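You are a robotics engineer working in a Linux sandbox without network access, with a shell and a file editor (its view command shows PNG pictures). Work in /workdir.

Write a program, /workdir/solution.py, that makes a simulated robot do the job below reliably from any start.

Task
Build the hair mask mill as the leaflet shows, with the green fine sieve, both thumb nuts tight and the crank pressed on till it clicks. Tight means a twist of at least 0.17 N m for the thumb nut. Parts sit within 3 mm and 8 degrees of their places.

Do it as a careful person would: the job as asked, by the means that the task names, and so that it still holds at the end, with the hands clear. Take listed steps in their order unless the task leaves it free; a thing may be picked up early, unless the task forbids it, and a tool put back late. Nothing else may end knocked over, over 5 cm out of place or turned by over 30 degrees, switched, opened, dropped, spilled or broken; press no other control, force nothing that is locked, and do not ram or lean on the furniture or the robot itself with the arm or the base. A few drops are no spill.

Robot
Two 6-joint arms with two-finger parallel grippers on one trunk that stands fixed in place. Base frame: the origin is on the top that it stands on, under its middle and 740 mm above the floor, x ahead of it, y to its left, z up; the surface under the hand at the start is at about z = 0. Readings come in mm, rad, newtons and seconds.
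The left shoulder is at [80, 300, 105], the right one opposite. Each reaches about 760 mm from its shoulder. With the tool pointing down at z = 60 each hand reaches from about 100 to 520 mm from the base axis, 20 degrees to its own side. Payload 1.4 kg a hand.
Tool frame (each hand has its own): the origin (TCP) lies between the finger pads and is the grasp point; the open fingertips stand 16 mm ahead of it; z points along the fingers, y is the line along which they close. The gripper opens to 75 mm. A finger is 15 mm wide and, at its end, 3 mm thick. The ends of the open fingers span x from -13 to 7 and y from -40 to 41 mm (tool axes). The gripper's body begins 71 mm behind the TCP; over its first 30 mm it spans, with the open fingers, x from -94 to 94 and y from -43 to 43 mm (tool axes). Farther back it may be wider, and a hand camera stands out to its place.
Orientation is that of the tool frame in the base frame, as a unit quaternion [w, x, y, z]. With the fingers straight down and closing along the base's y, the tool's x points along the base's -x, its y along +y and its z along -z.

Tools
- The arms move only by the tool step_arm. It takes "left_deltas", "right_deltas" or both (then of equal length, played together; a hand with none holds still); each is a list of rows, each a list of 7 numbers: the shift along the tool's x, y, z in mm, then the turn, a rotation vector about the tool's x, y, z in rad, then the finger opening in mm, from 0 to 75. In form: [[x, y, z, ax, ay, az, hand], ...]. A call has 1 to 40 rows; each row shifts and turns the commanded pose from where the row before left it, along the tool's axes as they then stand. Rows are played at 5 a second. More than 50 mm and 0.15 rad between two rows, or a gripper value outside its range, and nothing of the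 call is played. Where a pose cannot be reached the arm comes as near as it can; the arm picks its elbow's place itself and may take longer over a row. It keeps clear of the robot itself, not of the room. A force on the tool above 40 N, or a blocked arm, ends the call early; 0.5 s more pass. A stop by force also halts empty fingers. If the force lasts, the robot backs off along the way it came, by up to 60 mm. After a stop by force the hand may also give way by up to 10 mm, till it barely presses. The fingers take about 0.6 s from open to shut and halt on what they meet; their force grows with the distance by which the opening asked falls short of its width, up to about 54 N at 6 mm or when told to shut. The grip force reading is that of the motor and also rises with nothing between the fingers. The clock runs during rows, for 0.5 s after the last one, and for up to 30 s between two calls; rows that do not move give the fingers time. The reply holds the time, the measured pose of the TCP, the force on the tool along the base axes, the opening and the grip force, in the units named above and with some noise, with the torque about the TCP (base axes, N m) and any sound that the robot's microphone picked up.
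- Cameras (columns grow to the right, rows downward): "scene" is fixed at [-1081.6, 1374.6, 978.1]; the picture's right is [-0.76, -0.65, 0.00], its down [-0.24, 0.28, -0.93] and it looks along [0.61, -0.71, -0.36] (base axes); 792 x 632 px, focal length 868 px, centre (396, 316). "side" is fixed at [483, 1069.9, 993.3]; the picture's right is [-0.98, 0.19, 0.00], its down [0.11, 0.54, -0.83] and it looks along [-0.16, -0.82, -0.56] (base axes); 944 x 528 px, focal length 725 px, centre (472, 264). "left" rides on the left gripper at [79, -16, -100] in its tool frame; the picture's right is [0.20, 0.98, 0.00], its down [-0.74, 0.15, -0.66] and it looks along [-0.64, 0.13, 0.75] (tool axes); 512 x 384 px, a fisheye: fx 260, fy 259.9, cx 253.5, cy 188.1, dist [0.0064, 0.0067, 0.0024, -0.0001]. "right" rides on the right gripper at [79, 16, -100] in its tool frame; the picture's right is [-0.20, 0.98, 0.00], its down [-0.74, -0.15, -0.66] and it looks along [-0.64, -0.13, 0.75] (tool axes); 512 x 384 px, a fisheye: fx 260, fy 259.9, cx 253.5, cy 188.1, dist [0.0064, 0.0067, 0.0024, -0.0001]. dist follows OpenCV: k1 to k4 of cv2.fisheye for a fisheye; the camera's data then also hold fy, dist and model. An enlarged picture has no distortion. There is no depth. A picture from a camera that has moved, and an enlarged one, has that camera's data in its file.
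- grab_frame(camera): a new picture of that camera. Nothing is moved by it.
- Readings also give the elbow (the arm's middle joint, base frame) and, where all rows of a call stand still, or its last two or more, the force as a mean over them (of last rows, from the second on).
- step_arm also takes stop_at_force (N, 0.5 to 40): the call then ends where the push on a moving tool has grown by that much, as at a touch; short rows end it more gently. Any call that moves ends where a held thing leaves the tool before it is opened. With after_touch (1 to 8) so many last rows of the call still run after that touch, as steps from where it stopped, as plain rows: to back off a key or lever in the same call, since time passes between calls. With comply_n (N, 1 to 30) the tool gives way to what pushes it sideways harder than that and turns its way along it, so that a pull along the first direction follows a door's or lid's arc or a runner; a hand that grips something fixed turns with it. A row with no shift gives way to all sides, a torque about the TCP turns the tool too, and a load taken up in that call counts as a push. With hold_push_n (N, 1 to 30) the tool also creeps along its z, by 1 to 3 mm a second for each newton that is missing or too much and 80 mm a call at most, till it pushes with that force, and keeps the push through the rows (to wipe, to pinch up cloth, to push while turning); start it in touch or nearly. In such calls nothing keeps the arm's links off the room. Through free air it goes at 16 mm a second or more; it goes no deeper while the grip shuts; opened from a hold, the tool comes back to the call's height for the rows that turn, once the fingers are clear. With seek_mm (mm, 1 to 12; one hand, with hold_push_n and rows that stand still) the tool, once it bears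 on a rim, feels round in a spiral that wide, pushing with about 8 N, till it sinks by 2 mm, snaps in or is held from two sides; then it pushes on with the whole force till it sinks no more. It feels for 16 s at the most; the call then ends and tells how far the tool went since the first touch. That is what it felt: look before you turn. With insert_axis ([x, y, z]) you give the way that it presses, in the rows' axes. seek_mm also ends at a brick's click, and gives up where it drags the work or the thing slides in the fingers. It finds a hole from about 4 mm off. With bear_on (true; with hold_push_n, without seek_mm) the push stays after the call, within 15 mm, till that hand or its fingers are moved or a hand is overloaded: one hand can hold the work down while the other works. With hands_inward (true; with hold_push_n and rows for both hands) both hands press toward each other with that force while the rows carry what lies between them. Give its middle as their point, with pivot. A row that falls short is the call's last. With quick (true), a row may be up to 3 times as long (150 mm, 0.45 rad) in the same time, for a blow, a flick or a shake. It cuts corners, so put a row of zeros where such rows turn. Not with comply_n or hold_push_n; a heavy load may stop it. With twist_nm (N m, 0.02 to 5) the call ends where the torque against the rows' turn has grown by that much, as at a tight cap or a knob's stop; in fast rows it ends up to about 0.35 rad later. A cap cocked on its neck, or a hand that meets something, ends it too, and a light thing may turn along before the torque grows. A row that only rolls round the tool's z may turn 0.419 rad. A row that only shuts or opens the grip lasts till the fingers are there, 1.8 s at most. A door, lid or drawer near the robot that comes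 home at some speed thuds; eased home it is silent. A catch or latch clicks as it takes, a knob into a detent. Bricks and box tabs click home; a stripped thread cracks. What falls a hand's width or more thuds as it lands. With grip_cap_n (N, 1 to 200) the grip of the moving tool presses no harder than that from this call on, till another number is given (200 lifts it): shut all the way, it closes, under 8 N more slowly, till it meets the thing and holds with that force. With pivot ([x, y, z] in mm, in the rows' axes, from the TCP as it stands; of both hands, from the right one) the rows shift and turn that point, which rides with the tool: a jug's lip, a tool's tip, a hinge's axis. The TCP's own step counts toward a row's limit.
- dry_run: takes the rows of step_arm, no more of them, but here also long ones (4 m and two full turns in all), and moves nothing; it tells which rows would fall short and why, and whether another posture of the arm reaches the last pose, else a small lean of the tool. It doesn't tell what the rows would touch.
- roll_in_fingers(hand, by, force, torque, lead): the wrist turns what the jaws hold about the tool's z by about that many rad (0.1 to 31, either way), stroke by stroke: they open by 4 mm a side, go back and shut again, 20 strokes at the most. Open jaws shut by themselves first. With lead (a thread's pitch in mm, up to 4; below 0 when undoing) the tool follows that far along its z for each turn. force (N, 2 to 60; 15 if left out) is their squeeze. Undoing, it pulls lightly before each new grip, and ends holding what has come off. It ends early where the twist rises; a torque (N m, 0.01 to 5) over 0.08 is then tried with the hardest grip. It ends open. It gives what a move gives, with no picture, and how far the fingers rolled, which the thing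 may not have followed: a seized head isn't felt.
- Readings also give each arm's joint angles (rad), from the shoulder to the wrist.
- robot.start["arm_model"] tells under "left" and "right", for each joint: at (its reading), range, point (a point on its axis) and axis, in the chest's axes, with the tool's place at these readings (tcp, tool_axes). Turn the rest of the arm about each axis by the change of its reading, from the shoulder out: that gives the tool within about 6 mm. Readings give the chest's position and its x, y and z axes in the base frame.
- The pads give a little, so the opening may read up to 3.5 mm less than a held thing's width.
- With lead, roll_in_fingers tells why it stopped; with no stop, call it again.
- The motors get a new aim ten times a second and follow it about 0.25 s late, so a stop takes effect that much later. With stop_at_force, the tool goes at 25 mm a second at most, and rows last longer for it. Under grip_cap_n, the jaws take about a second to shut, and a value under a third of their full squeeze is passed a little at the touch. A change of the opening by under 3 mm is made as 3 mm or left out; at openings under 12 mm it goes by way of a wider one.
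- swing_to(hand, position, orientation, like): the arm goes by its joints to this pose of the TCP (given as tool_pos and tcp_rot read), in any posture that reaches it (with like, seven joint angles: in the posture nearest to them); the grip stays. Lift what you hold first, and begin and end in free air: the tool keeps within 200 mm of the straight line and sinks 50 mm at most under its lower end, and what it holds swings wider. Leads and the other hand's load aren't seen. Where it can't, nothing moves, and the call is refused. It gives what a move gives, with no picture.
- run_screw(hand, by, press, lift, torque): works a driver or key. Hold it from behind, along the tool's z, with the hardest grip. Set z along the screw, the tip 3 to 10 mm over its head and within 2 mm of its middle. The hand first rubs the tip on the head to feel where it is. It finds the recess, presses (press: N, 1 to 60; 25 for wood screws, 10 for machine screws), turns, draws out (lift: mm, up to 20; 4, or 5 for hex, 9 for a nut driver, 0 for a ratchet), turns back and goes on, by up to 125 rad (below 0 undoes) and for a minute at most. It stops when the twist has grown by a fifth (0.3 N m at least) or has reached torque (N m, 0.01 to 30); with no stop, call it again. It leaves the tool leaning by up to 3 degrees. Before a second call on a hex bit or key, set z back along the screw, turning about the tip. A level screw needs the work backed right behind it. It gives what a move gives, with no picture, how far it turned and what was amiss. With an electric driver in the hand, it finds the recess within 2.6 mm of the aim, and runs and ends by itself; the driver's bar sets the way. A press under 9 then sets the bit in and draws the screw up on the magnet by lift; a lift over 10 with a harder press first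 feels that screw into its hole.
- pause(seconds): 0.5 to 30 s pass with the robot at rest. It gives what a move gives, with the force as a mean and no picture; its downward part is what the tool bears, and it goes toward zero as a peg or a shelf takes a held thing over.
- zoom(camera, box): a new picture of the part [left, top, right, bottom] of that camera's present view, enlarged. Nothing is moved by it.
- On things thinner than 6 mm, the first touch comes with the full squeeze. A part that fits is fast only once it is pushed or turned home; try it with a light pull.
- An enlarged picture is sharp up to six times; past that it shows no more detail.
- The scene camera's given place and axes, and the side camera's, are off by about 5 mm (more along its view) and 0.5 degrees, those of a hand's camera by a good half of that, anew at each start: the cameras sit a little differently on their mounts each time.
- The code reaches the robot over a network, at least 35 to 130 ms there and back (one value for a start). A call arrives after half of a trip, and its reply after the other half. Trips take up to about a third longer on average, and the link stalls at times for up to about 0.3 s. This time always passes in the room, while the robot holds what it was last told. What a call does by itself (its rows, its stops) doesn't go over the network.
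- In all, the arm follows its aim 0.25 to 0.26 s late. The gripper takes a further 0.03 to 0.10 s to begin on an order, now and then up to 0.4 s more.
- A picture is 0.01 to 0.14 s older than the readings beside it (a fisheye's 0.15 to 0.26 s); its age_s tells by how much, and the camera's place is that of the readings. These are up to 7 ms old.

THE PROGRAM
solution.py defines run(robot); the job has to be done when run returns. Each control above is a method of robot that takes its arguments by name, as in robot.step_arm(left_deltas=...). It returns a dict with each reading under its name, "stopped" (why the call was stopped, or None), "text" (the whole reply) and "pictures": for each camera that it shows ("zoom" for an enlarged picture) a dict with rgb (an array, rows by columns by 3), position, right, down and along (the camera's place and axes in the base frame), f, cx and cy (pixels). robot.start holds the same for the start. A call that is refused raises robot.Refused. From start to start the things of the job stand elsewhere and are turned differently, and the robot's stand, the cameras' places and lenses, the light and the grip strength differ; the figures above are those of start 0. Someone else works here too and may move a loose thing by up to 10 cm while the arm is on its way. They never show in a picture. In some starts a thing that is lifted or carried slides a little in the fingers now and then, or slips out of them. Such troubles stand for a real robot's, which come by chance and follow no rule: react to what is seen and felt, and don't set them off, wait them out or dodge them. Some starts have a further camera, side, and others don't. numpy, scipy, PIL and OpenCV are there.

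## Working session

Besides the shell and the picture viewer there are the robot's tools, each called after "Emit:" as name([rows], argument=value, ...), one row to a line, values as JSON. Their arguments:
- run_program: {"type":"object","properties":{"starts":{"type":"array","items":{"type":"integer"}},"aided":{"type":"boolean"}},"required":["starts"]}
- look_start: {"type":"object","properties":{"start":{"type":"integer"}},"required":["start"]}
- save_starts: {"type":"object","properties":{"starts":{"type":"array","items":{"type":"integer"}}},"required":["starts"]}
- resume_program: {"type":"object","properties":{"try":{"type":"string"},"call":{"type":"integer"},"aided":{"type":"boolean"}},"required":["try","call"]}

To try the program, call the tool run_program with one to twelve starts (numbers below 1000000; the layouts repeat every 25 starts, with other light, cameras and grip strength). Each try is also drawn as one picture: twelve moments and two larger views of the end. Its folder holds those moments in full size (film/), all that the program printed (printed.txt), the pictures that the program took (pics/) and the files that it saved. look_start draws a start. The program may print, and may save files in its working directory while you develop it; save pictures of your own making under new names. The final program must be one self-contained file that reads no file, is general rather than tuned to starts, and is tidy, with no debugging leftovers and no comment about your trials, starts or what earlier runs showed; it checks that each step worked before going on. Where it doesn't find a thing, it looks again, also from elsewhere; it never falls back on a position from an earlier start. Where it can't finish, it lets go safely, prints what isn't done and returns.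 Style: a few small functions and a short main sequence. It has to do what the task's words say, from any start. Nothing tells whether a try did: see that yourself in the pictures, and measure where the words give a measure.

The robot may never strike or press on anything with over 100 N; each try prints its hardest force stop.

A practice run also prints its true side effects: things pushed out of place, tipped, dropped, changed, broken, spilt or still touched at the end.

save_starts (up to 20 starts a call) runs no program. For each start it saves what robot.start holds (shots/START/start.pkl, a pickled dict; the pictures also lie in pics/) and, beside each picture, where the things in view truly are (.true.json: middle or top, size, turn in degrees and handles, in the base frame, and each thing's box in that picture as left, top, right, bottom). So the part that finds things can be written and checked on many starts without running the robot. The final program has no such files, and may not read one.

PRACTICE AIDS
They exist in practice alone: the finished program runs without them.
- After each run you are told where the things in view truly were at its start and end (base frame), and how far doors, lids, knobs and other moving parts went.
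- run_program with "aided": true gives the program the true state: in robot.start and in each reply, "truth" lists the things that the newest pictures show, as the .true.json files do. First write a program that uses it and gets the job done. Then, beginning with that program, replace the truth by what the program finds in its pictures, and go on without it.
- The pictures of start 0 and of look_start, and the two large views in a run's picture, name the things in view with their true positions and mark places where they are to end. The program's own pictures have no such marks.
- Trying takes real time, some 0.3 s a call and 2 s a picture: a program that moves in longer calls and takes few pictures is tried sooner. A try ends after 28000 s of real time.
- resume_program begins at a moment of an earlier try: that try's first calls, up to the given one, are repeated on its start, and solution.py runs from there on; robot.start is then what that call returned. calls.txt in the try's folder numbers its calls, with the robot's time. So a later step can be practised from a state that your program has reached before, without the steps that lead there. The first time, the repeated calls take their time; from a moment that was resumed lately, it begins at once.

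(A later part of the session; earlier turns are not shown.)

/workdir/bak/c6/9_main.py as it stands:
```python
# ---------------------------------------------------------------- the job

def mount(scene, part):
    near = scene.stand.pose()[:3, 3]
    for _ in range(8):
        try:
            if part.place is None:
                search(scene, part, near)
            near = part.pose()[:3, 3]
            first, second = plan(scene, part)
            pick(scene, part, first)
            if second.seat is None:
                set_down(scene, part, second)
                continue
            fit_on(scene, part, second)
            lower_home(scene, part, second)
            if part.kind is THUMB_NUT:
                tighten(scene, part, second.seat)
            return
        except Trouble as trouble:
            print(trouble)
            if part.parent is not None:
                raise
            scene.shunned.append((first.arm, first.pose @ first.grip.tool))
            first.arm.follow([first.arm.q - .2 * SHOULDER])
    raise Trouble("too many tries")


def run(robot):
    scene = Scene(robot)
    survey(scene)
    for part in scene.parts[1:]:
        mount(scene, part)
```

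```bash
cd /workdir && cat src/7_planning.py
```

```text
# ---------------------------------------------------------------- planning

def balls(xs, ys, zs, radius):
    return np.array([(*centre, radius) for centre in box(xs, ys, zs)], float)


LINK_BALLS = (balls([0], [0], (170, 220, 264), 42), balls((50, 100, 150, 200, 245), [0], [60], 36),
              np.r_[balls((0, 40, 74), [0], [0], 36), balls([74], [0], (45, 80), 32)])
BODY_BALLS = np.r_[balls((-80, -55, -30, -5), (-38, -13, 13, 38), [-85], 14), balls((40, 65), (-10, 10), [-105], 15),
                   balls([92], (-16, 16), [-112], 19), balls([-44], [0], (-115, -145), 32)]
FINGER_PLANES = [block.hull.equations for block in finger_blocks(1, 0)]
RAISED, PARKED = np.array([[0, -.6, 1.95, 1.3, 0, 0], [0, -.6, 1.4, 1.4, 0, 0]])
SHOULDER = np.eye(6)[1]
BLOCKED, DETOUR = 30, 5
HOVER = 4


def folding(side, q):
    """How far the hand is from where the robot no longer lets it come nearer to its own shoulder and upper arm."""
    upper, _, _, tool = links(side, q)
    X = apply(inv(upper) @ tool, [[65, -20 * side, -156], [-39, 0, -150], [94, -16 * side, -112]])
    nearest = np.clip(X, [[12, 0, 70], [12, 0, 70], [0, 0, 0]], [[12, 0, 264], [12, 0, 264], [0, 0, 60]])
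    return (norm(X - nearest, axis=1) - [76, 142, 95]).min()


class Space:
    """What an arm has to keep clear of while it handles a part."""

    def __init__(self, scene, arm, part=None):
        self.scene, self.arm = scene, arm
        lying = [other for other in scene.known() if other is not part and other.parent is not arm]
        self.points = np.concatenate([apply(other.pose(), other.shape.points[::2]) for other in lying] + [[[0, 0, -99]]])
        self.tree = cKDTree(self.points)
        self.partner = self.balls(scene.arms[arm is scene.arms[0]], PARKED, 40)[1]

    def balls(self, arm, q, opening):
        """The tool's pose, and balls that cover the arm down to the roots of the fingers."""
        frames = arm.frames(self.scene.belief.x, q)
        hand = np.r_[BODY_BALLS, balls((-75, -50, -25, -2), (-opening / 2 - 15, opening / 2 + 15), [-66], 12)]
        return frames[3], np.concatenate([np.c_[apply(T, B[:, :3]), B[:, 3]] for T, B in zip(frames, (*LINK_BALLS, hand))])

    def crowding(self, q, opening, width, margin, load=np.zeros((0, 3))):
        """0 where the arm, its fingers between two openings and a load have room; BLOCKED where they touch."""
        tool, B = self.balls(self.arm, q, opening)
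        X = apply(inv(tool), self.points[abs(self.points - tool[:3, 3]).max(1) < 100])
        X[:, 1] = abs(X[:, 1]) - np.clip(abs(X[:, 1]) - 1, width / 2, opening / 2)
        tips = apply(tool, np.r_[box((-6, 7), (-opening / 2 - 2, opening / 2 + 2), [FINGERTIP]), load])
        near = min((X @ E[:, :3].T + E[:, 3]).max(1).min(initial=99) for E in FINGER_PLANES)
        near = min(near, self.tree.query(tips, distance_upper_bound=50)[0].min())
        body = min((self.tree.query(B[:, :3], distance_upper_bound=90)[0] - B[:, 3]).min(), (B[:, 2] - B[:, 3]).min())
        room = (self.scene.room.query(np.r_[B[:, :3], tips], distance_upper_bound=90)[0] - np.r_[B[:, 3], tips[:, 0] * 0]).min()
        partner = (norm(B[:, None, :3] - self.partner[:, :3], axis=2) - B[:, 3:] - self.partner[:, 3]).min()
        fold = folding(self.arm.side, q)
        ratios = np.array([near / margin, tips[:, 2].min() / margin if margin > 10 else 1, body / (margin + 12),
                           room / (margin + 15), partner / 60, fold / 30])
        return 3 * (np.maximum(1 - ratios, 0) ** 2).sum() + 6 * (fold < 0) + BLOCKED * (min(near, body, tips[:, 2].min()) < .3)

    def route(self, goal, opening):
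        """Corners of a roomy way to some joint angles: up by the shoulder, across and down."""
        load = np.vstack([np.zeros((0, 3))] + [apply(inv(self.arm.pose()) @ part.pose(), part.shape.points[::25])
                                               for part in self.scene.known() if part.parent is self.arm])
        start, lifts = self.arm.q, (0, .15, .3, .5)
        routes = [[start - a * SHOULDER, goal - b * SHOULDER, goal] for a in lifts for b in lifts]
        routes += [[start - a * SHOULDER, np.r_[start[0], RAISED[1:4], start[4:]], np.r_[goal[0], RAISED[1:4], goal[4:]],
                    goal - a * SHOULDER, goal] for a in lifts[1:3]]

        def cost(route):
            path = [q for a, b in zip([start, *route], route) if norm(a - b) for q in between(a, b, .07)]
            return sum(.05 + self.crowding(q, opening, opening, 25, load) for q in path)

        return min((route for route in routes if min(map(leeway, route)) > -DEG), key=cost)


@dataclass
class Hold:
    """An arm holding a part at a pose, which may be that of a seat on the stand."""
    arm: Arm
    grip: Grip
    pose: np.ndarray
    cost: float
    seat: np.ndarray = None


def headroom(part, pose, grip):
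    """How far the tool has to rise for the fingertips to clear a part."""
    return apply(pose, part.shape.points)[:, 2].max() - apply(pose @ grip.tool, [0, 0, FINGERTIP])[2] + 15


def holds(spaces, part, pose, ways, rise=0):
    """For each (arm, grip), the best way to hold a part at a pose and to lift it all but straight by rise."""
    best, turns = {}, part.kind.folds or 24
    for arm, grip in ways:
        options = []
        for k in range(turns):
            T = pose @ turn("z", 2 * np.pi * k / turns)
            T = T @ grip.tilt if grip.tilt is not None and upright(T) else T
            q = arm.reading(T @ grip.tool)
            if leeway(q) > -3 * DEG and q[3] > 1 or leeway(q) > 2 * DEG:
                room = min(leeway(q), leeway(arm.reading(shift(z=rise) @ T @ grip.tool))) if rise else leeway(q)
                options.append((grip.cost + 4 * max(1 - room / (12 * DEG), 0) ** 2 + .1 * norm(q[4:]) ** 2, T))
        least = BLOCKED
        for cost, T in sorted(options, key=lambda option: option[0]):
            cost += 8 * sum(other is arm and norm(untwist(inv(U) @ T @ grip.tool) / spread(25, 25, 25, 25, 25, 25)) < 1
                            for other, U in spaces[arm].scene.shunned)
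            if cost < least:
                qs = [arm.reach(shift(z=z) @ T @ grip.tool) for z in np.linspace(0, max(headroom(part, T, grip), rise + 15), 3)]
                cost += max(BLOCKED if q is None else spaces[arm].crowding(q, grip.opening, grip.width, 6) for q in qs)
            if cost < least:
                least, best[arm, grip] = cost, Hold(arm, grip, T, cost)
    return best


def leading(options, count):
    """The cheapest few holds of each arm."""
    keys = sorted(options, key=lambda key: options[key].cost)
    return {key: options[key] for arm in {arm for arm, _ in keys} for key in [k for k in keys if k[0] is arm][:count]}


def cheapest(picks, puts):
    """The best pair of holds with one arm and grip, and its cost."""
    pairs = [(picks[key].cost + puts[key].cost, picks[key], puts[key]) for key in picks if key in puts]
    return min(pairs, key=lambda pair: pair[0], default=(np.inf, None, None))


def upright(pose):
    return pose[2, 2] > .85


def raises(grip):
    """Whether a grip on a lying part can set it upright without the hand meeting the table."""
    return (grip.tilt @ grip.tool)[2, 2] < -.65


def resting(part, pose):
    """The way of lying on the table that a pose is nearest to."""
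    return max(part.kind.rests, key=lambda rest: rest[2, :3] @ pose[2, :3])


def free_seats(scene, part):
    taken = [other.place[:3, 3] for other in scene.mounted() if other is not part and other.kind is part.kind]
    return [seat for seat in part.kind.seats if all(norm(seat[:3, 3] - spot) > 20 for spot in taken)]


def free_spots(space, part):
    """Places on the table with room for a part, those between it and the stand first."""
    scene = space.scene
    spots = np.array(box(np.arange(140, 520, 35), np.arange(-560, 400, 35), [4]), float)
    room = np.minimum(scene.room.query(spots)[0], cKDTree(space.points * [1, 1, 0]).query(spots)[0]) - part.shape.radius
    way = norm(spots - part.pose()[:3, 3], axis=1) + 1.5 * norm(spots - scene.stand.pose()[:3, 3], axis=1)
    order = np.argsort(way - 6 * np.minimum(room, 60))
    return spots[order[room[order] > 18]] * [1, 1, 0]


def detour(spaces, part, picks, rest, goals, best):
    """Better a (cost, pick, put) by a stop on the table, in a rest from which one of the goal holds follows."""
    picks, goals = leading(picks, 4), leading(goals, 4)
    least = [min(hold.cost for hold in options.values()) for options in (picks, goals)]
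    for count, spot in enumerate(free_spots(next(iter(spaces.values())), part)[:80]):
        if best[0] < sum(least) + DETOUR + 1 + count / 6:
            break
        for yaw in np.arange(0, 360 / part.kind.folds, 30) * DEG if part.kind.folds else [0]:
            pose = shift(*spot) @ turn("z", yaw) @ shift(*-apply(rest, part.shape.middle)[:2]) @ rest
            cost, pick, put = cheapest(picks, holds(spaces, part, pose, picks))
            if cost + DETOUR + least[1] < best[0]:
                cost += DETOUR + min(cheapest(holds(spaces, part, pose, goals), goals)[0], least[1] + BLOCKED)
                best = min(best, (cost, pick, put), key=lambda option: option[0])
    return best


def plan(scene, part):
    """How to pick a part and where to put it: on a seat, or else on the table from where it can go on. Or None."""
    spaces, pose, puts = {arm: Space(scene, arm, part) for arm in scene.arms}, part.pose(), {}
    ways, tumbles = (list(itertools.product(scene.arms, grips)) for grips in (part.kind.grips, part.kind.tumbles))
    picks = holds(spaces, part, pose, ways if upright(pose) else tumbles)
    for seat in free_seats(scene, part):
        for key, hold in holds(spaces, part, scene.stand.pose() @ seat, ways, part.kind.mouths[0][0] + HOVER).items():
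            hold.seat = seat
            puts[key] = min(hold, puts.get(key, hold), key=lambda hold: hold.cost)
    if not picks or not puts:
        return None
    raising = {key: hold for key, hold in picks.items() if upright(pose) or raises(key[1])}
    best = detour(spaces, part, raising, np.eye(4), puts, cheapest(picks, puts)) if raising else (np.inf, None, None)
    if not upright(pose):
        goals = {(arm, grip): Hold(arm, grip, None, 2 * DETOUR) for arm, grip in tumbles
                 if raises(grip) and (pose @ grip.tool)[2, 2] < 0}
        best = detour(spaces, part, picks, resting(part, pose), goals, best)
    return best[1] and best[1:]


def longest_stroke(scene, nut):
    """The hold and the headings of the longest roomy turn round a nut on its stud."""
    options = []
    for arm, grip in itertools.product(scene.arms, nut.kind.grips):
        space, centre = Space(scene, arm, nut), nut.pose()[:3, 3]
        headings = np.arctan2(centre[1] - 300 * arm.side, centre[0] - 60) + np.arange(-105, 106, 7) * DEG
        qs = [arm.reading(shift(*centre) @ turn("z", heading) @ grip.tool) for heading in headings]
        roomy = [leeway(q) > 3 * DEG and space.crowding(q, grip.opening, grip.width, 3) < 1.5 for q in qs]
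        for ok, run in itertools.groupby(range(len(qs)), roomy.__getitem__):
            run = list(run)
            if ok and len(run) > 4:
                sway = np.ptp([qs[k][:3] for k in run], axis=0).sum()
                options.append((Hold(arm, grip, None, 15 * sway - len(run)), headings[run]))
    if not options:
        raise Trouble("no room to turn the thumb nut")
    return min(options, key=lambda option: option[0].cost)
```

```bash
cd /workdir && cat src/8_skills.py src/9_main.py
```

```text
# ---------------------------------------------------------------- moving and looking

VIEWS = np.array([[-.05, -.24, 1.72, 1.37, .66, .82], [.82, .1, 1.07, 1.3, .45, 1.46], [.71, -.02, 1.78, .41, .46, 1.89],
                  [-.14, -.06, 1.73, 1.24, .58, 1.93], [.42, -.36, 1.98, 1.38, .56, 1.92],
                  [.16, -.81, 2.09, 1.08, -.49, 1.7], [.38, -.18, 1.92, 1.39, -.81, -1.7]])
WORKPLACE = np.array([300., -100, 0])
FREE, EMPTY = 1e3, 2.5
NUDGED = spread(4, 4, .2, .15, .15, 6)
PITCH, TIGHT, NUT_OPENING = 1., .26, 33
SLID = spread(2.5, 2.5, 2.5, 5, 5, 5)


def park(scene, arm):
    if norm(arm.q - PARKED) > .1:
        arm.follow(Space(scene, arm).route(PARKED, arm.opening))


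def travel(scene, arm, goal, opening=None):
    """Go through free air to some joint angles, after the other arm has made room."""
    if goal is None:
        raise Trouble(f"the {arm.name} arm cannot reach that far")
    park(scene, scene.arms[arm is scene.arms[0]])
    arm.follow(Space(scene, arm).route(goal, max(arm.opening, opening or 0)), opening)


def views(scene):
    return [(arm, view * [-arm.side, 1, 1, 1, -arm.side, -arm.side]) for arm in scene.arms for view in VIEWS]


def survey(scene):
    """Find all parts and map the room."""
    pictures = []
    for arm in scene.arms[::-1]:
        arm.follow([arm.q - .35 * SHOULDER, RAISED])
        scene.meet_fingers(arm.zoom([150, 110, 370, 260]))
    for arm in scene.arms:
        for view in (view for other, view in views(scene) if other is arm):
            arm.follow([view], 0)
            pictures.append(arm.picture())
        arm.follow([PARKED])
    scene.balance(pictures)
    for part in scene.parts:
        scene.find(part, pictures)
    scene.carve(pictures)


def search(scene, part, near):
    """Look for a part from one viewpoint after another, those that show a place best first."""
    def remoteness(entry):
        X = apply(inv(entry[0].camera(scene.belief.x, entry[1])), near)
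        return norm(X) * (1 + 2 * (1 - unit(X)[2])) + 150 * (norm(entry[0].q - PARKED) < .1)

    pictures = []
    for arm, view in sorted(views(scene), key=remoteness):
        travel(scene, arm, view, 0)
        pictures.append(arm.picture())
        if len(pictures) in (2, 4, 8, 14) and scene.find(part, pictures):
            return scene.carve(pictures)
    raise Trouble(f"the {part.kind.name} was not found")


def look(arm, part, *more):
    """A plain picture, and one enlarged round a part and some more points."""
    return [arm.picture(), arm.picture(np.vstack([apply(part.pose(), part.shape.points), *more]))]


def spot(scene, arm, part):
    """Look closely at a part that is to be picked up, and give up if it is not where it was."""
    before, pictures = part.pose(), look(arm, part)
    if len(part.kind.rests) > 1 or not scene.observe(part, pictures, jump=NUDGED):
        scene.find(part, pictures)
    if part.place is None or part.gap(part.pose(), before) > 15:
        raise Trouble(f"the {part.kind.name} is not where it was")


# ---------------------------------------------------------------- handling

def gripping(part, hold, rise=0.):
    """The tool's pose for a hold on a part where it is now, or straight over it."""
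    return shift(z=rise) @ part.twin(part.pose(), hold.pose) @ hold.grip.tool


def grasp(scene, part, hold):
    """Sink the open fingers round a part and shut them."""
    arm, grip = hold.arm, hold.grip
    arm.glide(gripping(part, hold))
    arm.settle(gripping(part, hold), [0, 0, FINGERTIP - 4], np.array([1, 1, 1, 25, 25, 25]), 1.5)
    arm.grip(0, grip_cap_n=part.kind.squeeze)
    if not -4.5 < arm.width - grip.width < 2.5:
        raise Trouble(f"the fingers missed the {part.kind.name}")
    held, arm.sounds = inv(part.pose()) @ gripping(part, hold), []
    part.hand_over(arm, spread(.7, 2, .7, 2, 2, 2))
    scene.belief.insist(lambda x: inv(arm.pose(x)) @ part.pose(x) @ held, part.slots, spread(FREE, .3, FREE, .7, FREE, .7))


def pick(scene, part, hold):
    """Take a part from the table."""
    arm, rise = hold.arm, headroom(part, hold.pose, hold.grip)
    travel(scene, arm, arm.reach(gripping(part, hold, rise)), hold.grip.opening)
    spot(scene, arm, part)
    arm.glide(gripping(part, hold, rise - 5), gripping(part, hold, 6))
    if not scene.observe(part, look(arm, part), jump=NUDGED):
        raise Trouble(f"the {part.kind.name} is no longer between the fingers")
    grasp(scene, part, hold)
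    arm.rise(20)
    watch(scene, part, look(arm, part))


def watch(scene, part, pictures):
    """See how a part sits in the fingers."""
    if part.parent.width < EMPTY:
        raise Trouble(f"the {part.kind.name} has slipped out of the fingers")
    scene.belief.loosen(part.own, spread(.15, .05, .15, .1, .4, .1))
    scene.observe(part, pictures, jump=SLID) or scene.observe(part, pictures, jump=3 * SLID)


def watch_stand(scene, pictures):
    """See where the stand is, by itself and by what is on it."""
    if not any([scene.observe(part, pictures, jump=NUDGED if part is scene.stand else None) for part in scene.mounted()]):
        scene.find(scene.stand, pictures)
        raise Trouble("the stand is not where it was")


def carrying(part, pose):
    """The tool's pose that brings a held part to a pose."""
    return pose @ inv(part.pose()) @ part.parent.pose()


def let_go(part, hold, parent, sigmas):
    """Open the fingers and rise clear of the part."""
    arm = hold.arm
    arm.grip(hold.grip.opening)
    part.hand_over(parent, sigmas)
    arm.rise(headroom(part, hold.pose, hold.grip))


def set_down(scene, part, hold):
    """Put a held part on the table."""
    arm = hold.arm
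    pose = matching(part, hold.pose, hold)
    travel(scene, arm, arm.reach(carrying(part, shift(z=25) @ pose)))
    watch(scene, part, look(arm, part))
    arm.glide(carrying(part, shift(z=-2) @ pose))
    let_go(part, hold, None, NUDGED)
    pose = part.pose() @ inv(hold.grip.tilt) if upright(pose) and hold.grip.tilt is not None else part.pose()
    rest = resting(part, pose)
    pose = pose @ inv(rest)
    part.put(None, shift(*pose[:2, 3]) @ turn("z", np.arctan2(pose[1, 0], pose[0, 0])) @ rest, ON_TABLE)


def matching(part, pose, hold):
    """Of the poses that look the same as a pose, the one that has the tool as planned."""
    return part.twin(pose, hold.pose @ hold.grip.tool @ inv(hold.arm.pose()) @ part.pose())


def line_up(scene, part, hold, seat, mouth, guide, tolerance):
    """Bring a held part just over a mouth, so that the shoulder alone can sink it in. Gives the way down."""
    arm, stand = hold.arm, scene.stand
    for attempt in range(6):
        pose = matching(part, stand.pose() @ shift(z=mouth) @ seat, hold)
        pictures = look(arm, part, apply(pose, part.shape.points))
        watch(scene, part, pictures)
        watch_stand(scene, pictures)
        pose = matching(part, stand.pose() @ shift(z=mouth) @ seat, hold)
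        if guide is not stand:
            axis = guide.pose()
            pose[:2, 3] = apply(axis, [0, 0, pose[2, 3] - axis[2, 3]])[:2]
        q, nose = arm.reach(carrying(part, pose)), (inv(arm.pose()) @ part.pose())[:3, 3]
        if q is None:
            raise Trouble(f"the {part.kind.name} cannot be brought to its seat")
        down = SHOULDER / norm(pose[:2, 3] - arm.frames(scene.belief.x, q)[0, :2, 3])
        goal = arm.pose(None, q - HOVER * down)
        weights = np.array([1, 1, .3, 12, 12, {0: 5, 2: 50}.get(part.kind.folds, 15)])
        if arm.miss(goal, nose, weights) < tolerance * (1.3 + .15 * attempt):
            break
        if arm.miss(goal, nose, weights) > 3:
            arm.glide(goal)
        arm.settle(goal, nose, weights, tolerance)
    return q, down


def height(scene, part, seat):
    """How far a part is above its seat."""
    return (inv(scene.stand.pose() @ seat) @ part.pose())[2, 3]


def thread(scene, part, hold, seat, mouth, guide, tolerance):
    """Lower a held part through a mouth; where it catches on the rim, lift it and line it up anew."""
    arm, depth = hold.arm, min(mouth + 1, 8)
    for _ in range(5):
        q, down = line_up(scene, part, hold, seat, mouth, guide, tolerance)
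        arm.follow([arm.q + down * (height(scene, part, seat) - mouth + depth)], speed=.02, learn=False)
        pictures = look(arm, part)
        watch(scene, part, pictures)
        watch_stand(scene, pictures)
        if height(scene, part, seat) < mouth - 2.5:
            return
        arm.follow([arm.q - down * (HOVER + 2)], learn=False)
    raise Trouble(f"the {part.kind.name} does not go on")


def fit_on(scene, part, hold):
    """Bring a held part over the stand and in through its mouths."""
    arm, stand, seat = hold.arm, scene.stand, hold.seat

    def aim(rise):
        return carrying(part, matching(part, stand.pose() @ shift(z=rise) @ seat, hold))

    entry = max(part.kind.mouths[0][0], 125 - seat[2, 3]) + 15
    travel(scene, arm, arm.reach(aim(entry)))
    pictures = look(arm, part, apply(stand.pose(), box((-POST_X, POST_X), [0], [STUD_TOP])))
    watch(scene, part, pictures)
    watch_stand(scene, pictures)
    for mouth, name, tolerance in part.kind.mouths:
        arm.glide(aim(mouth + HOVER + 2))
        thread(scene, part, hold, seat, mouth, next(other for other in scene.parts if other.kind.name == name), tolerance)


def lower_home(scene, part, hold):
    """Lower a part that is on its guide the rest of the way, and let it go."""
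    arm = hold.arm

    def left():
        return height(scene, part, hold.seat) - part.kind.proud

    if left() > 1:
        arm.glide(shift(z=-left() - 1) @ arm.pose(), speed=.03, learn=False)
    if part.kind.snaps:
        return press_home(scene, part, hold)
    if left() > 4:
        arm.press(6)
    if left() > 4:
        raise Trouble(f"the {part.kind.name} does not go down")
    let_go(part, hold, scene.stand, NUDGED)
    if not seated(scene, arm, part, hold.seat):
        raise Trouble(f"the {part.kind.name} does not sit on its seat")


def press_home(scene, part, hold):
    """Press a held part on, harder and harder, until it clicks, and let it go."""
    for force in (7, 13, 18, 23, 28, 32):
        hold.arm.press(force)
        if any("snap" in sound or "click" in sound for sound in hold.arm.sounds):
            let_go(part, hold, scene.stand, NUDGED)
            if not seated(scene, hold.arm, part, hold.seat):
                print(f"The {part.kind.name} has clicked, but was not seen to sit straight.")
            return
    hold.arm.relax()
    raise Trouble(f"the {part.kind.name} does not click")


def seated(scene, arm, part, seat):
    """Look whether a part sits on its seat, or as far above it as it goes by itself."""
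    proud = part.kind.proud
    place = part.twin(shift(z=proud) @ seat, inv(scene.stand.pose()) @ part.pose())
    part.put(scene.stand, place, spread(.7, .7, .4 + .2 * proud, .7, .7, 3))
    scene.belief.loosen(scene.stand.own, spread(.7, .7, 0, 0, 0, .5))
    pictures = look(arm, part)
    scene.observe(scene.stand, pictures, jump=NUDGED)
    seen = scene.observe(part, pictures, jump=SLID)
    off = untwist(inv(part.twin(scene.stand.pose() @ place, part.pose())) @ part.pose())
    return seen and off[2] < 2 and norm(off[3:]) < (7 + proud) * DEG


def tighten(scene, nut, seat, hold, headings):
    """Run a nut down its stud, stroke by stroke, until it sits on the bar and twice resists a firm twist."""
    arm, grip, sweep = hold.arm, hold.grip, np.ptp(headings) / (2 * np.pi)

    def tool(heading, rise=0.):
        return shift(*nut.pose()[:3, 3]) @ shift(z=rise) @ turn("z", heading) @ grip.tool

    def measure():
        scene.belief.loosen(nut.own, spread(.05, .05, .3, .1, .1, 0))
        watch_stand(scene, look(arm, nut))
        return height(scene, nut, seat)

    travel(scene, arm, arm.reach(tool(headings[-1], 26)), NUT_OPENING)
    heights, stops = [measure()], 0
    arm.glide(tool(headings[-1], 20), tool(headings[-1]))
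    while len(heights) < 4 + 2 / sweep or heights[-1] < heights[-int(2 / sweep) - 3] - .7:
        arm.grip(0, grip_cap_n=48 if heights[-1] < 1.3 + sweep * PITCH else 22)
        if abs(arm.width - grip.width) > 3:
            raise Trouble("the fingers missed the thumb nut")
        path = [arm.reading(tool(a, PITCH * (a - headings[-1]) / (2 * np.pi) - .3)) for a in headings[::-1]]
        tight = arm.follow(path, ease=.1, learn=False, twist_nm=TIGHT)
        stops = stops + 1 if tight else 0
        if stops > 1 and heights[-1] < 1.5:
            return
        arm.grip(NUT_OPENING)
        nut.place = shift(z=-np.clip(heights[-1], 0, sweep * PITCH / 2)) @ nut.place
        now = np.arctan2(*(arm.pose() @ inv(grip.tool))[1::-1, 0])
        arm.follow([arm.reading(tool(a)) for a in headings if np.sin(a - now) > 0 or a == headings[-1] or not tight],
                   ease=.04, learn=False)
        heights.append(measure())
    raise Trouble("the thumb nut does not run down")
# ---------------------------------------------------------------- the job

def retry(step, *arguments):
    """Carry out a step, up to three times."""
    for left in (2, 1, 0):
        try:
            return step(*arguments)
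        except Trouble as trouble:
            if not left:
                raise
            print(f"Trying again: {trouble}.")


def recover(scene, part, first, second):
    """After a mishap, get the part back to where it was picked, or note that it is lost, and free the hand."""
    arm = first.arm
    if part.parent is scene.stand:
        with contextlib.suppress(Trouble):
            grasp(scene, part, second)
    if part.parent is arm and arm.width > EMPTY:
        arm.rise(45)
        return set_down(scene, part, first)
    if part.parent is not None:
        part.parent = part.place = None
    arm.grip(first.grip.opening)
    arm.rise(45)


def move(scene, part, first, second):
    """Pick a part and put it on a seat or on the table. Tells whether it sits on a seat."""
    hold = first
    try:
        pick(scene, part, first)
        hold = second
        if second.seat is None:
            set_down(scene, part, second)
        else:
            fit_on(scene, part, second)
            lower_home(scene, part, second)
        return second.seat is not None
    except Trouble as trouble:
        print(f"Trying again: {trouble}.")
        if hold.arm.width > EMPTY or part.parent is None:
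            scene.shunned.append((hold.arm, hold.pose @ hold.grip.tool))
        retry(recover, scene, part, first, second)
        return False


def mount(scene, part):
    """Bring a part to a seat on the stand, if need be by way of other places on the table. Gives the seat."""
    near = WORKPLACE
    for _ in range(12):
        for thing in (scene.stand, part):
            if thing.place is None:
                retry(search, scene, thing, near)
        near, holds = part.pose()[:3, 3], plan(scene, part)
        if holds is None:
            part.place = None
        elif move(scene, part, *holds):
            return holds[1].seat
    raise Trouble(f"the {part.kind.name} could not be fitted")


def fasten(scene, nut, seat):
    """Tighten a nut; after a mishap the hand comes off it again."""
    if scene.stand.place is None:
        search(scene, scene.stand, WORKPLACE)
    hold, headings = longest_stroke(scene, nut)
    try:
        tighten(scene, nut, seat, hold, headings)
    finally:
        hold.arm.grip(NUT_OPENING)
        hold.arm.rise(26)


def withdraw(scene, arm):
    """Put down what a hand still holds, and park it."""
    for part in scene.known():
        if part.parent is arm:
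            with contextlib.suppress(Trouble):
                arm.glide(shift(z=-apply(part.pose(), part.shape.points)[:, 2].min()) @ arm.pose(), stop_at_force=15)
            arm.grip(arm.width + 15)
            part.hand_over(None, NUDGED)
            arm.rise(60)
    park(scene, arm)


def run(robot):
    scene = Scene(robot)
    todo = scene.parts[1:]
    try:
        retry(survey, scene)
        while todo:
            seat = mount(scene, todo[0])
            if todo[0].kind is THUMB_NUT:
                retry(fasten, scene, todo[0], seat)
            todo.pop(0)
    except (Trouble, robot.Refused) as trouble:
        print(f"Stopped: {trouble}.")
    for arm in scene.arms:
        with contextlib.suppress(Trouble):
            retry(withdraw, scene, arm)
    print(f"Not done: {', '.join(part.kind.name for part in todo)}." if todo else "The mill is built.")
```

```bash
cd /workdir && cat rig.py dev.py exp.py ck.py sets.py ed.py p2.py ov.py
```

```text
"""dev rig: loads src into module mill, logs, checkpoints"""
import sys,types,pickle,json,time,os,traceback,io,glob
sys.path.insert(0,'/workdir')
import numpy as np,cv2,dev
np.set_printoptions(precision=2,suppress=True,linewidth=220)
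mill=types.ModuleType('mill');sys.modules['mill']=mill;dev.load(mill.__dict__)
m=mill
NAMES={'stand':'mill stand','cup':'catch cup','hopper':'mill hopper','paddle':'mill paddle'}
class Tap:
    def __init__(s,robot,n=0):
        s._r=robot;s.start=robot.start;s.Refused=robot.Refused;s.n=n;s.truth=robot.start.get('truth');s.last=robot.start;s.t=0;s.pics=0
    def __getattr__(s,k):
        f=getattr(s._r,k)
        def g(**kw):
            r=f(**kw);s.n+=1
            if r.get('truth'): s.truth=r['truth']
            if 't' in r: s.t=r['t'];s.last=r
            s.pics+=k in('zoom','grab_frame')
            odd=[l[:200] for l in r['text'].split('\n') if not l.startswith(('left_','right_','chest','t:','truth','left joints','right joints'))]
            if odd and (k not in('zoom','grab_frame') or CFG.get('all')): say('!!',k,odd,[key for key in r if not key.startswith(('left','right','chest')) and key not in('t','text','stopped','pictures','truth')])
            return r
        return g
R=None;LOG=None;DEPTH=[0]
def say(*a,loud=False):
    line=f'{R.n if R else 0:4d} '+' '*DEPTH[0]+' '.join(str(x) for x in a)
    if LOG: LOG.write(line+'\n');LOG.flush()
    if loud or not LOG: print(line)
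def consts():
    C={}
    for i,k in enumerate(m.KIT):
        C[f'k{i}']=k;C[f's{i}']=k.shape
        for j,g in enumerate([*k.grips,*k.tumbles]): C[f'g{i}_{j}']=g
    return C
def dumps(obj):
    ids={id(v):k for k,v in consts().items()};ids[id(R)]='robot';f=io.BytesIO()
    class Pk(pickle.Pickler):
        def persistent_id(s,o): return ids.get(id(o))
    Pk(f).dump(obj);return f.getvalue()
def loads(b):
    C=consts();C['robot']=R
    class Un(pickle.Unpickler):
        def persistent_load(s,k): return C[k]
    return Un(io.BytesIO(b)).load()
def checkpoint(tag,*obj):
    if R is None or not hasattr(R,'_r'): return
    os.makedirs('ck',exist_ok=True);open(f'ck/{R.n:04d}_{tag}.pkl','wb').write(dumps(obj))
def wrap(owner,name,before=None,after=None):
    f=getattr(owner,name,None)
    if f is None: return
    def g(*a,**k):
        if before: before(*a,**k)
        DEPTH[0]+=1;t=time.process_time();n=R.n if R else 0
        try: r=f(*a,**k)
        except m.Trouble as e:
            DEPTH[0]-=1
            if not hasattr(e,'told'): e.told=1;say('TROUBLE in',name,e)
            raise
        DEPTH[0]-=1
        if after: after(r,time.process_time()-t,(R.n if R else 0)-n,*a,**k)
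        return r
    setattr(owner,name,g)
def p6(T):
    v=m.untwist(T);return np.r_[v[:3],np.degrees(v[3:])].round(1)
def truth(part):
    ts=[t for t in (R.truth or []) if t['name']==NAMES.get(part.kind.name,part.kind.name)]
    if not ts or part.place is None: return None
    return min(ts,key=lambda t:m.norm(part.pose()[:3,3]-t['centre']))
def tr(part):
    t=truth(part);return '' if t is None else f"true {t['centre']} y{t['yaw']} t{t.get('tilt')}"
def overlay(scene,pic):
    im=pic.rgb[...,::-1].copy();eye=m.inv(pic.arm.camera(scene.belief.x,pic.q))
    for p in scene.known():
        T=eye@p.pose()
        if not pic.shows(m.apply(T,p.shape.points[::10])).any(): continue
        X=m.apply(T,m.visible_edges(p.shape,T,scene.screens(pic,p))[:,:3])
        for u in pic.project(X[pic.shows(X)]): cv2.circle(im,tuple(np.round(u*8).astype(int)),5,(0,0,255),-1,cv2.LINE_AA,3)
    return im
LAST={}
def instrument():
    def fit_after(r,t,n,sc,part,pics,*a,**k): LAST['fit']=r.score;LAST.setdefault('fits',[]).append(round(float(r.score),2))
    wrap(m.Scene,'fit',None,fit_after)
    def ob_before(sc,part,pics,*a,**k):
        LAST['fits']=[];LAST['before']=part.seen_in(pics[0])[0](sc.belief.x)
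        if CFG.get('keep') and len(pics)>1 and LAST.get('kept') is not pics:
            LAST['kept']=pics;import copy;s2=copy.copy(sc);s2.room=s2.free=None;checkpoint('look',s2,part,pics)
    def ob_after(r,t,n,sc,part,pics,*a,**k):
        if sc.room.n<2: return
        T=part.seen_in(pics[0])[0](sc.belief.x);d=m.apply(T-LAST['before'],part.shape.middle)
        say('obs',part.kind.name,r,LAST['fits'],'move',d.round(1),p6(m.inv(LAST['before'])@T)[3:],f'{t:.1f}s')
        LAST['pics']=pics,sc
    wrap(m.Scene,'observe',ob_before,ob_after)
    wrap(m.Scene,'find',None,lambda r,t,n,sc,part,pics:say('find',part.kind.name,r,part.pose()[:3,3].round(0) if r else '',tr(part),f'{t:.1f}s'))
    wrap(m.Arm,'settle',lambda arm,*a:LAST.update(miss=arm.miss(*a[:3])),lambda r,t,n,arm,*a:say('settle',f"{LAST['miss']:.2f} -> {arm.miss(*a[:3]):.2f} in {n}"))
    def nudged(r,t,n,arm,step):
        if LOG: open('nudges.txt','a').write(json.dumps([arm.name,*(np.degrees(v).round(3).tolist() for v in (step,arm.q-LAST['q'],LAST['kick'],arm.lag,LAST['aim']-LAST['q']))])+'\n')
    wrap(m.Arm,'nudge',lambda arm,step:LAST.update(q=arm.q,kick=arm.kick.copy(),aim=arm.aim),nudged)
    wrap(m.Arm,'grip',None,lambda r,t,n,arm,o,**k:say('grip',o,'->',arm.width,R.last[arm.name+'_grip_force']))
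    wrap(m.Arm,'follow',None,lambda r,t,n,arm,c,*a,**k:say('follow',arm.name,np.array(c[-1]),'err',np.degrees(arm.q-c[-1]).round(1),'F',R.last[arm.name+'_wrist_force']))
    def hs(h): return f"{h.arm.name} z{(h.pose@h.grip.tool)[:3,2]} y{(h.pose@h.grip.tool)[:3,1]} at {h.pose[:3,3].round(0)} c{h.cost:.1f}"
    wrap(m,'plan',None,lambda r,t,n,sc,part,*a:say('plan',part.kind.name,*((hs(r[0]),'->',hs(r[1])) if r else ['NONE']),f'{t:.1f}s'))
    wrap(m,'longest_stroke',None,lambda r,t,n,*a:say('stroke',r[0].arm.name,np.degrees(np.arccos(-r[0].grip.tool[2,2])).round(),np.degrees(np.ptp(r[1])).round(),f'{t:.1f}s'))
    wrap(m.Space,'route',None,lambda r,t,n,*a:say('route',len(r),f'{t:.1f}s'))
    def snap(*a,**k):
        if 'pics' in LAST and LOG:
            pics,sc=LAST.pop('pics');os.makedirs('ov',exist_ok=True)
            cv2.imwrite(f'ov/{LAST["n"]:04d}.jpg',np.hstack([np.pad(i,((0,512-i.shape[0]),(0,0),(0,0))) for i in (overlay(sc,p) for p in pics)]))
        LAST['n']=R.n+2
    if CFG.get('overlay',1):
        wrap(m,'look',snap);wrap(m.Arm,'send',lambda *a,**k:snap() if 'pics' in LAST else None);LAST['snap']=snap
    for name in ('pick','fit_on','thread','set_down','lower_home','fasten','press_home','recover','search'):
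        wrap(m,name,lambda sc,part,*a,name=name:(checkpoint(name,sc,part,*a),say(name.upper(),part.kind.name,tr(part))))
    wrap(m,'height',None,lambda r,t,n,sc,part,seat:say('rel',part.kind.name,p6(m.inv(part.twin(sc.stand.pose()@seat,part.pose()))@part.pose()),tr(part)))
    wrap(m,'mount',lambda sc,part:(checkpoint('mount%d'%sc.parts.index(part),sc,part),say('MOUNT',part.kind.name,f't={R.t:.0f} cpu={time.process_time():.0f}')))
    wrap(m,'seated',None,lambda r,t,n,sc,arm,part,seat:(say('SEATED',r),m.height(sc,part,seat)))
    m.print=lambda *a:say('>>',*a,loud=True)
    if CFG.get('skip'):
        def skip(sc,nut,seat):
            r=m.longest_stroke(sc,nut)
        m.fasten=skip
CFG={}
def run(robot,main=None):
    global R,LOG
    CFG.update(json.load(open('/workdir/cfg.json')))
    R=Tap(robot);LOG=open('log.txt','w');instrument();t0=time.time()
    try:
        if robot.start.get('t',1)>.5:
            say('resumed',list(robot.start),robot.start.get('t'))
            src=min(CFG['from'],key=lambda d:abs(call_time(*d)-robot.start.get('t',0)))
            R.n=src[1];f=sorted(glob.glob(f'/workdir/runs/{src[0]}/ck/{src[1]:04d}_{src[2]}*.pkl'))[-1]
            main(*loads(open(f,'rb').read()))
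        else: m.run(R)
    except (Exception,SystemExit) as e:
        say('END',traceback.format_exc() if not isinstance(e,m.Trouble) else e,loud=True)
    finally:
        if 'snap' in LAST: LAST['snap']()
        say(f'calls {R.n} pics {R.pics} t {R.t:.0f} wall {time.time()-t0:.0f} cpu {time.process_time():.0f}',loud=True)
def call_time(run,n,*a):
    return float([l.split()[1] for l in open(f'/workdir/runs/{run}/calls.txt') if l.split()[0]==str(n)][0])
import glob,os,pickle,sys
def source(): return '\n\n'.join(open(f).read() for f in sorted(glob.glob('/workdir/src/*.py')))
def load(g):
    for f in sorted(glob.glob('/workdir/src/*.py')): exec(compile(open(f).read(),f,'exec'),g)
import rig
from rig import m,say
import numpy as np
def main(scene,part,hold):
    arm=hold.arm;R=rig.R
    def rep(tag):
        L=R.last
        say(tag,'F',L[arm.name+'_wrist_force'],'T',L[arm.name+'_torque'],'pos',L[arm.name+'_tool_pos'],'w',arm.width,'clicks',arm.clicks)
        arm.picture();say([t for t in R.truth if t['name']=='crank'])
    rep('start')
    arm.glide(m.shift(z=-m.height(scene,part,hold.seat))@arm.pose(),speed=.03,learn=False)
    rep('lowered')
    for f in (5,10,13,16,20,25,30,34):
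        arm.press(f);rep(f'press {f}')
    arm.relax();rep('relaxed')
    for f in (-3,-6):
        arm.press(f);rep(f'pull {f}')
    arm.relax();rep('relaxed')
    m.let_go(part,hold,scene.stand,m.NUDGED)
    m.check(scene,arm,part,hold.seat)
import rig,sys,glob,pickle
from rig import *
class Fake:
    n=0;truth=None;Refused=KeyError
rig.R=Fake()
def ck(run,n,tag=''):
    f=sorted(glob.glob(f'/workdir/runs/*{run}/ck/{int(n):04d}_{tag}*.pkl'))[-1]
    return loads(open(f,'rb').read())
import json
def picture(sc,f,width=0):
    d=json.load(open(f));d['rgb']=cv2.imread(f[:-5]+'.png')[...,::-1].copy()
    C=m.shift(*d['position']);C[:3,:3]=m.Rotation.from_matrix(np.c_[d['right'],d['down'],d['along']]).as_matrix()
    arm=sc.arms['left' in f.split('/')[-1]];p=m.Picture(d,arm);p.q=m.joints(arm.side,C@m.inv(arm.mount));p.width=width;return p
def survey_pics(sc,run):
    fs=[f for f in sorted(glob.glob(f'/workdir/runs/*{run}/pics/*.json')) if ('left' in f or 'right' in f) and '/000_' not in f][:14]
    return [picture(sc,f) for f in fs]
def grid(ims,n):
    while len(ims)%n: ims.append(ims[0]*0)
    return np.vstack([np.hstack(ims[i:i+n]) for i in range(0,len(ims),n)])
from ck import *
import p2
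def all_sets():
    for st in (3,5,9,11,12,14,21,22):
        rig.R=p2.Fake(st);sc=p2.scene_of(st);P=[]
        for l in pickle.load(open(f'runs/014_start{st}/log.pkl','rb')):
            a=sc.arms[l['side']>0];a.q=l['q'];a.width=l['w']
            if l['tag']=='survey': P.append(m.Picture(l['data'],a))
        for a in sc.arms: a.q=m.PARKED
        yield st,sc,P
    rig.R=Fake()
    for d in sorted(glob.glob('runs/0[2-9]*_start*')):
        f=glob.glob(d+'/ck/*_mount1.pkl')
        if f and int(d[5:8])>25:
            sc,part=loads(open(f[0],'rb').read());yield d[5:],sc,survey_pics(sc,d[5:])
def sub(f,a,b):
    s=open(f).read(); assert s.count(a)==1,(f,a,s.count(a)); open(f,'w').write(s.replace(a,b))
def between(f,a,b,new):
    s=open(f).read(); i=s.index(a); j=s.index(b,i) if b else len(s); open(f,'w').write(s[:i]+new+s[j:])
G,S,C,F,A,SC,P,K,M=['src/%s.py'%n for n in ('1_geometry','2_shapes','3_camera','4_filter','5_arm','6_scene','7_planning','8_skills','9_main')]
# offline: survey from logs, then plan every part
import rig,pickle,sys,time,os
from rig import *
class Fake:
    n=0;truth=None
    def __init__(s,st): s.start=pickle.load(open(f'shots/{st}/start.pkl','rb'))
    Refused=KeyError
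    def swing_to(s,**k): return s.start
def scene_of(st):
    rig.R=Fake(st)
    if os.path.exists(f'sc{st}.pkl'): return loads(open(f'sc{st}.pkl','rb').read())
    sc=m.Scene(rig.R);P=[]
    for l in pickle.load(open(f'runs/014_start{st}/log.pkl','rb')):
        a=sc.arms[l['side']>0];a.q=l['q'];a.width=l['w'];a.mount=l['mount'];p=m.Picture(l['data'],a)
        P.append(p) if l['tag']=='survey' else sc.meet_fingers(p)
    sc.balance(P)
    for p in sc.parts: sc.find(p,P)
    sc.carve(P)
    for a in sc.arms: a.q=m.PARKED
    open(f'sc{st}.pkl','wb').write(dumps(sc));return sc
if __name__=='__main__':
  def hs(h): return f"{h.arm.name[0]} lean{np.degrees(np.arccos(-(h.pose@h.grip.tool)[2,2])):.0f} at {h.pose[:2,3].round(0)} c{h.cost:.1f}"
  for st in map(int,sys.argv[1:]):
    sc=scene_of(st);print('==',st,sc.stand.pose()[:3,3])
    for part in sc.parts[1:]:
        for k in range(4):
            t=time.process_time()
            try: a,b=m.plan(sc,part)
            except m.Trouble as e: print(part.kind.name,e,part.pose()[:3,3]);part.put(sc.stand,m.free_seats(sc,part)[0],m.ON_TABLE);break
            if b.seat is None or a.cost+b.cost>4 or k: print(f'{part.kind.name:12s}',hs(a),'->',hs(b),f'{time.process_time()-t:.1f}s',m.upright(b.pose))
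            if b.seat is not None:
                part.put(sc.stand,m.inv(sc.stand.pose())@b.pose,m.ON_TABLE)
                if part.kind is m.THUMB_NUT:
                    h,hd=m.longest_stroke(sc,part);print('  stroke',h.arm.name,np.degrees(np.arccos(-h.grip.tool[2,2])).round(),np.degrees(np.ptp(hd)).round(),round(h.cost,1))
                break
            part.put(None,b.pose@m.inv(b.grip.tilt) if b.grip.tilt is not None and m.upright(b.pose) else b.pose,m.ON_TABLE)
import sys,cv2,glob,numpy as np
from mont import grid
run=glob.glob('runs/'+sys.argv[1]+'*')[0];fs=sorted(glob.glob(run+'/ov/*.jpg'));ims=[]
z=sys.argv[2]=='z'
for n in sys.argv[3:]:
    f=min(fs,key=lambda f:abs(int(f[-8:-4])-int(n)));im=cv2.imread(f);im=im[:,-512:].copy() if z else im
    cv2.putText(im,f[-8:-4],(5,20),0,.6,(255,0,0),2);ims.append(im)
cv2.imwrite('pics/a.png',grid(ims,3 if z else 1 if len(ims)<3 else 2))
```

```bash
cd /workdir && ls runs/026_start105 runs/026_start105/* | head -60; wc -l runs/026_start*/log.txt; cat runs/026_start105/printed.txt | tail -20; df -h . | tail -1
```

```text
runs/026_start105/calls.txt
runs/026_start105/film.png
runs/026_start105/log.txt
runs/026_start105/nudges.txt
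runs/026_start105/printed.txt
runs/026_start105/solution.py

runs/026_start105:
calls.txt
ck
film
film.png
log.txt
nudges.txt
ov
pics
printed.txt
solution.py

runs/026_start105/ck:
0038_mount1.pkl
0038_pick.pkl
0050_fit_on.pkl
0050_recover.pkl
0051_set_down.pkl
0058_pick.pkl
0070_fit_on.pkl
0070_recover.pkl
0071_set_down.pkl
0078_pick.pkl
0090_fit_on.pkl
0094_thread.pkl
0106_lower_home.pkl
0112_mount2.pkl
0112_pick.pkl
0127_fit_on.pkl
0131_thread.pkl
0139_lower_home.pkl
0145_mount3.pkl
0145_pick.pkl
0158_fit_on.pkl
0162_thread.pkl
0175_lower_home.pkl
0181_mount4.pkl
0181_pick.pkl
0201_fit_on.pkl
0205_thread.pkl
0216_lower_home.pkl
0222_mount5.pkl
0222_pick.pkl
0239_fit_on.pkl
0243_thread.pkl
0256_thread.pkl
0261_lower_home.pkl
0267_mount6.pkl
0267_pick.pkl
0280_fit_on.pkl
0284_thread.pkl
0293_lower_home.pkl
0298_mount7.pkl
   661 runs/026_start103/log.txt
   691 runs/026_start105/log.txt
   983 runs/026_start109/log.txt
   137 runs/026_start112/log.txt
  2472 total
  50  >> Trying again: the right arm cannot reach that far.
  70  >> Trying again: the right arm cannot reach that far.
 517 >> The mill is built.
 517 calls 517 pics 198 t 725 wall 1372 cpu 91
/dev/vda        252G  3.7G   78G   5% /
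```

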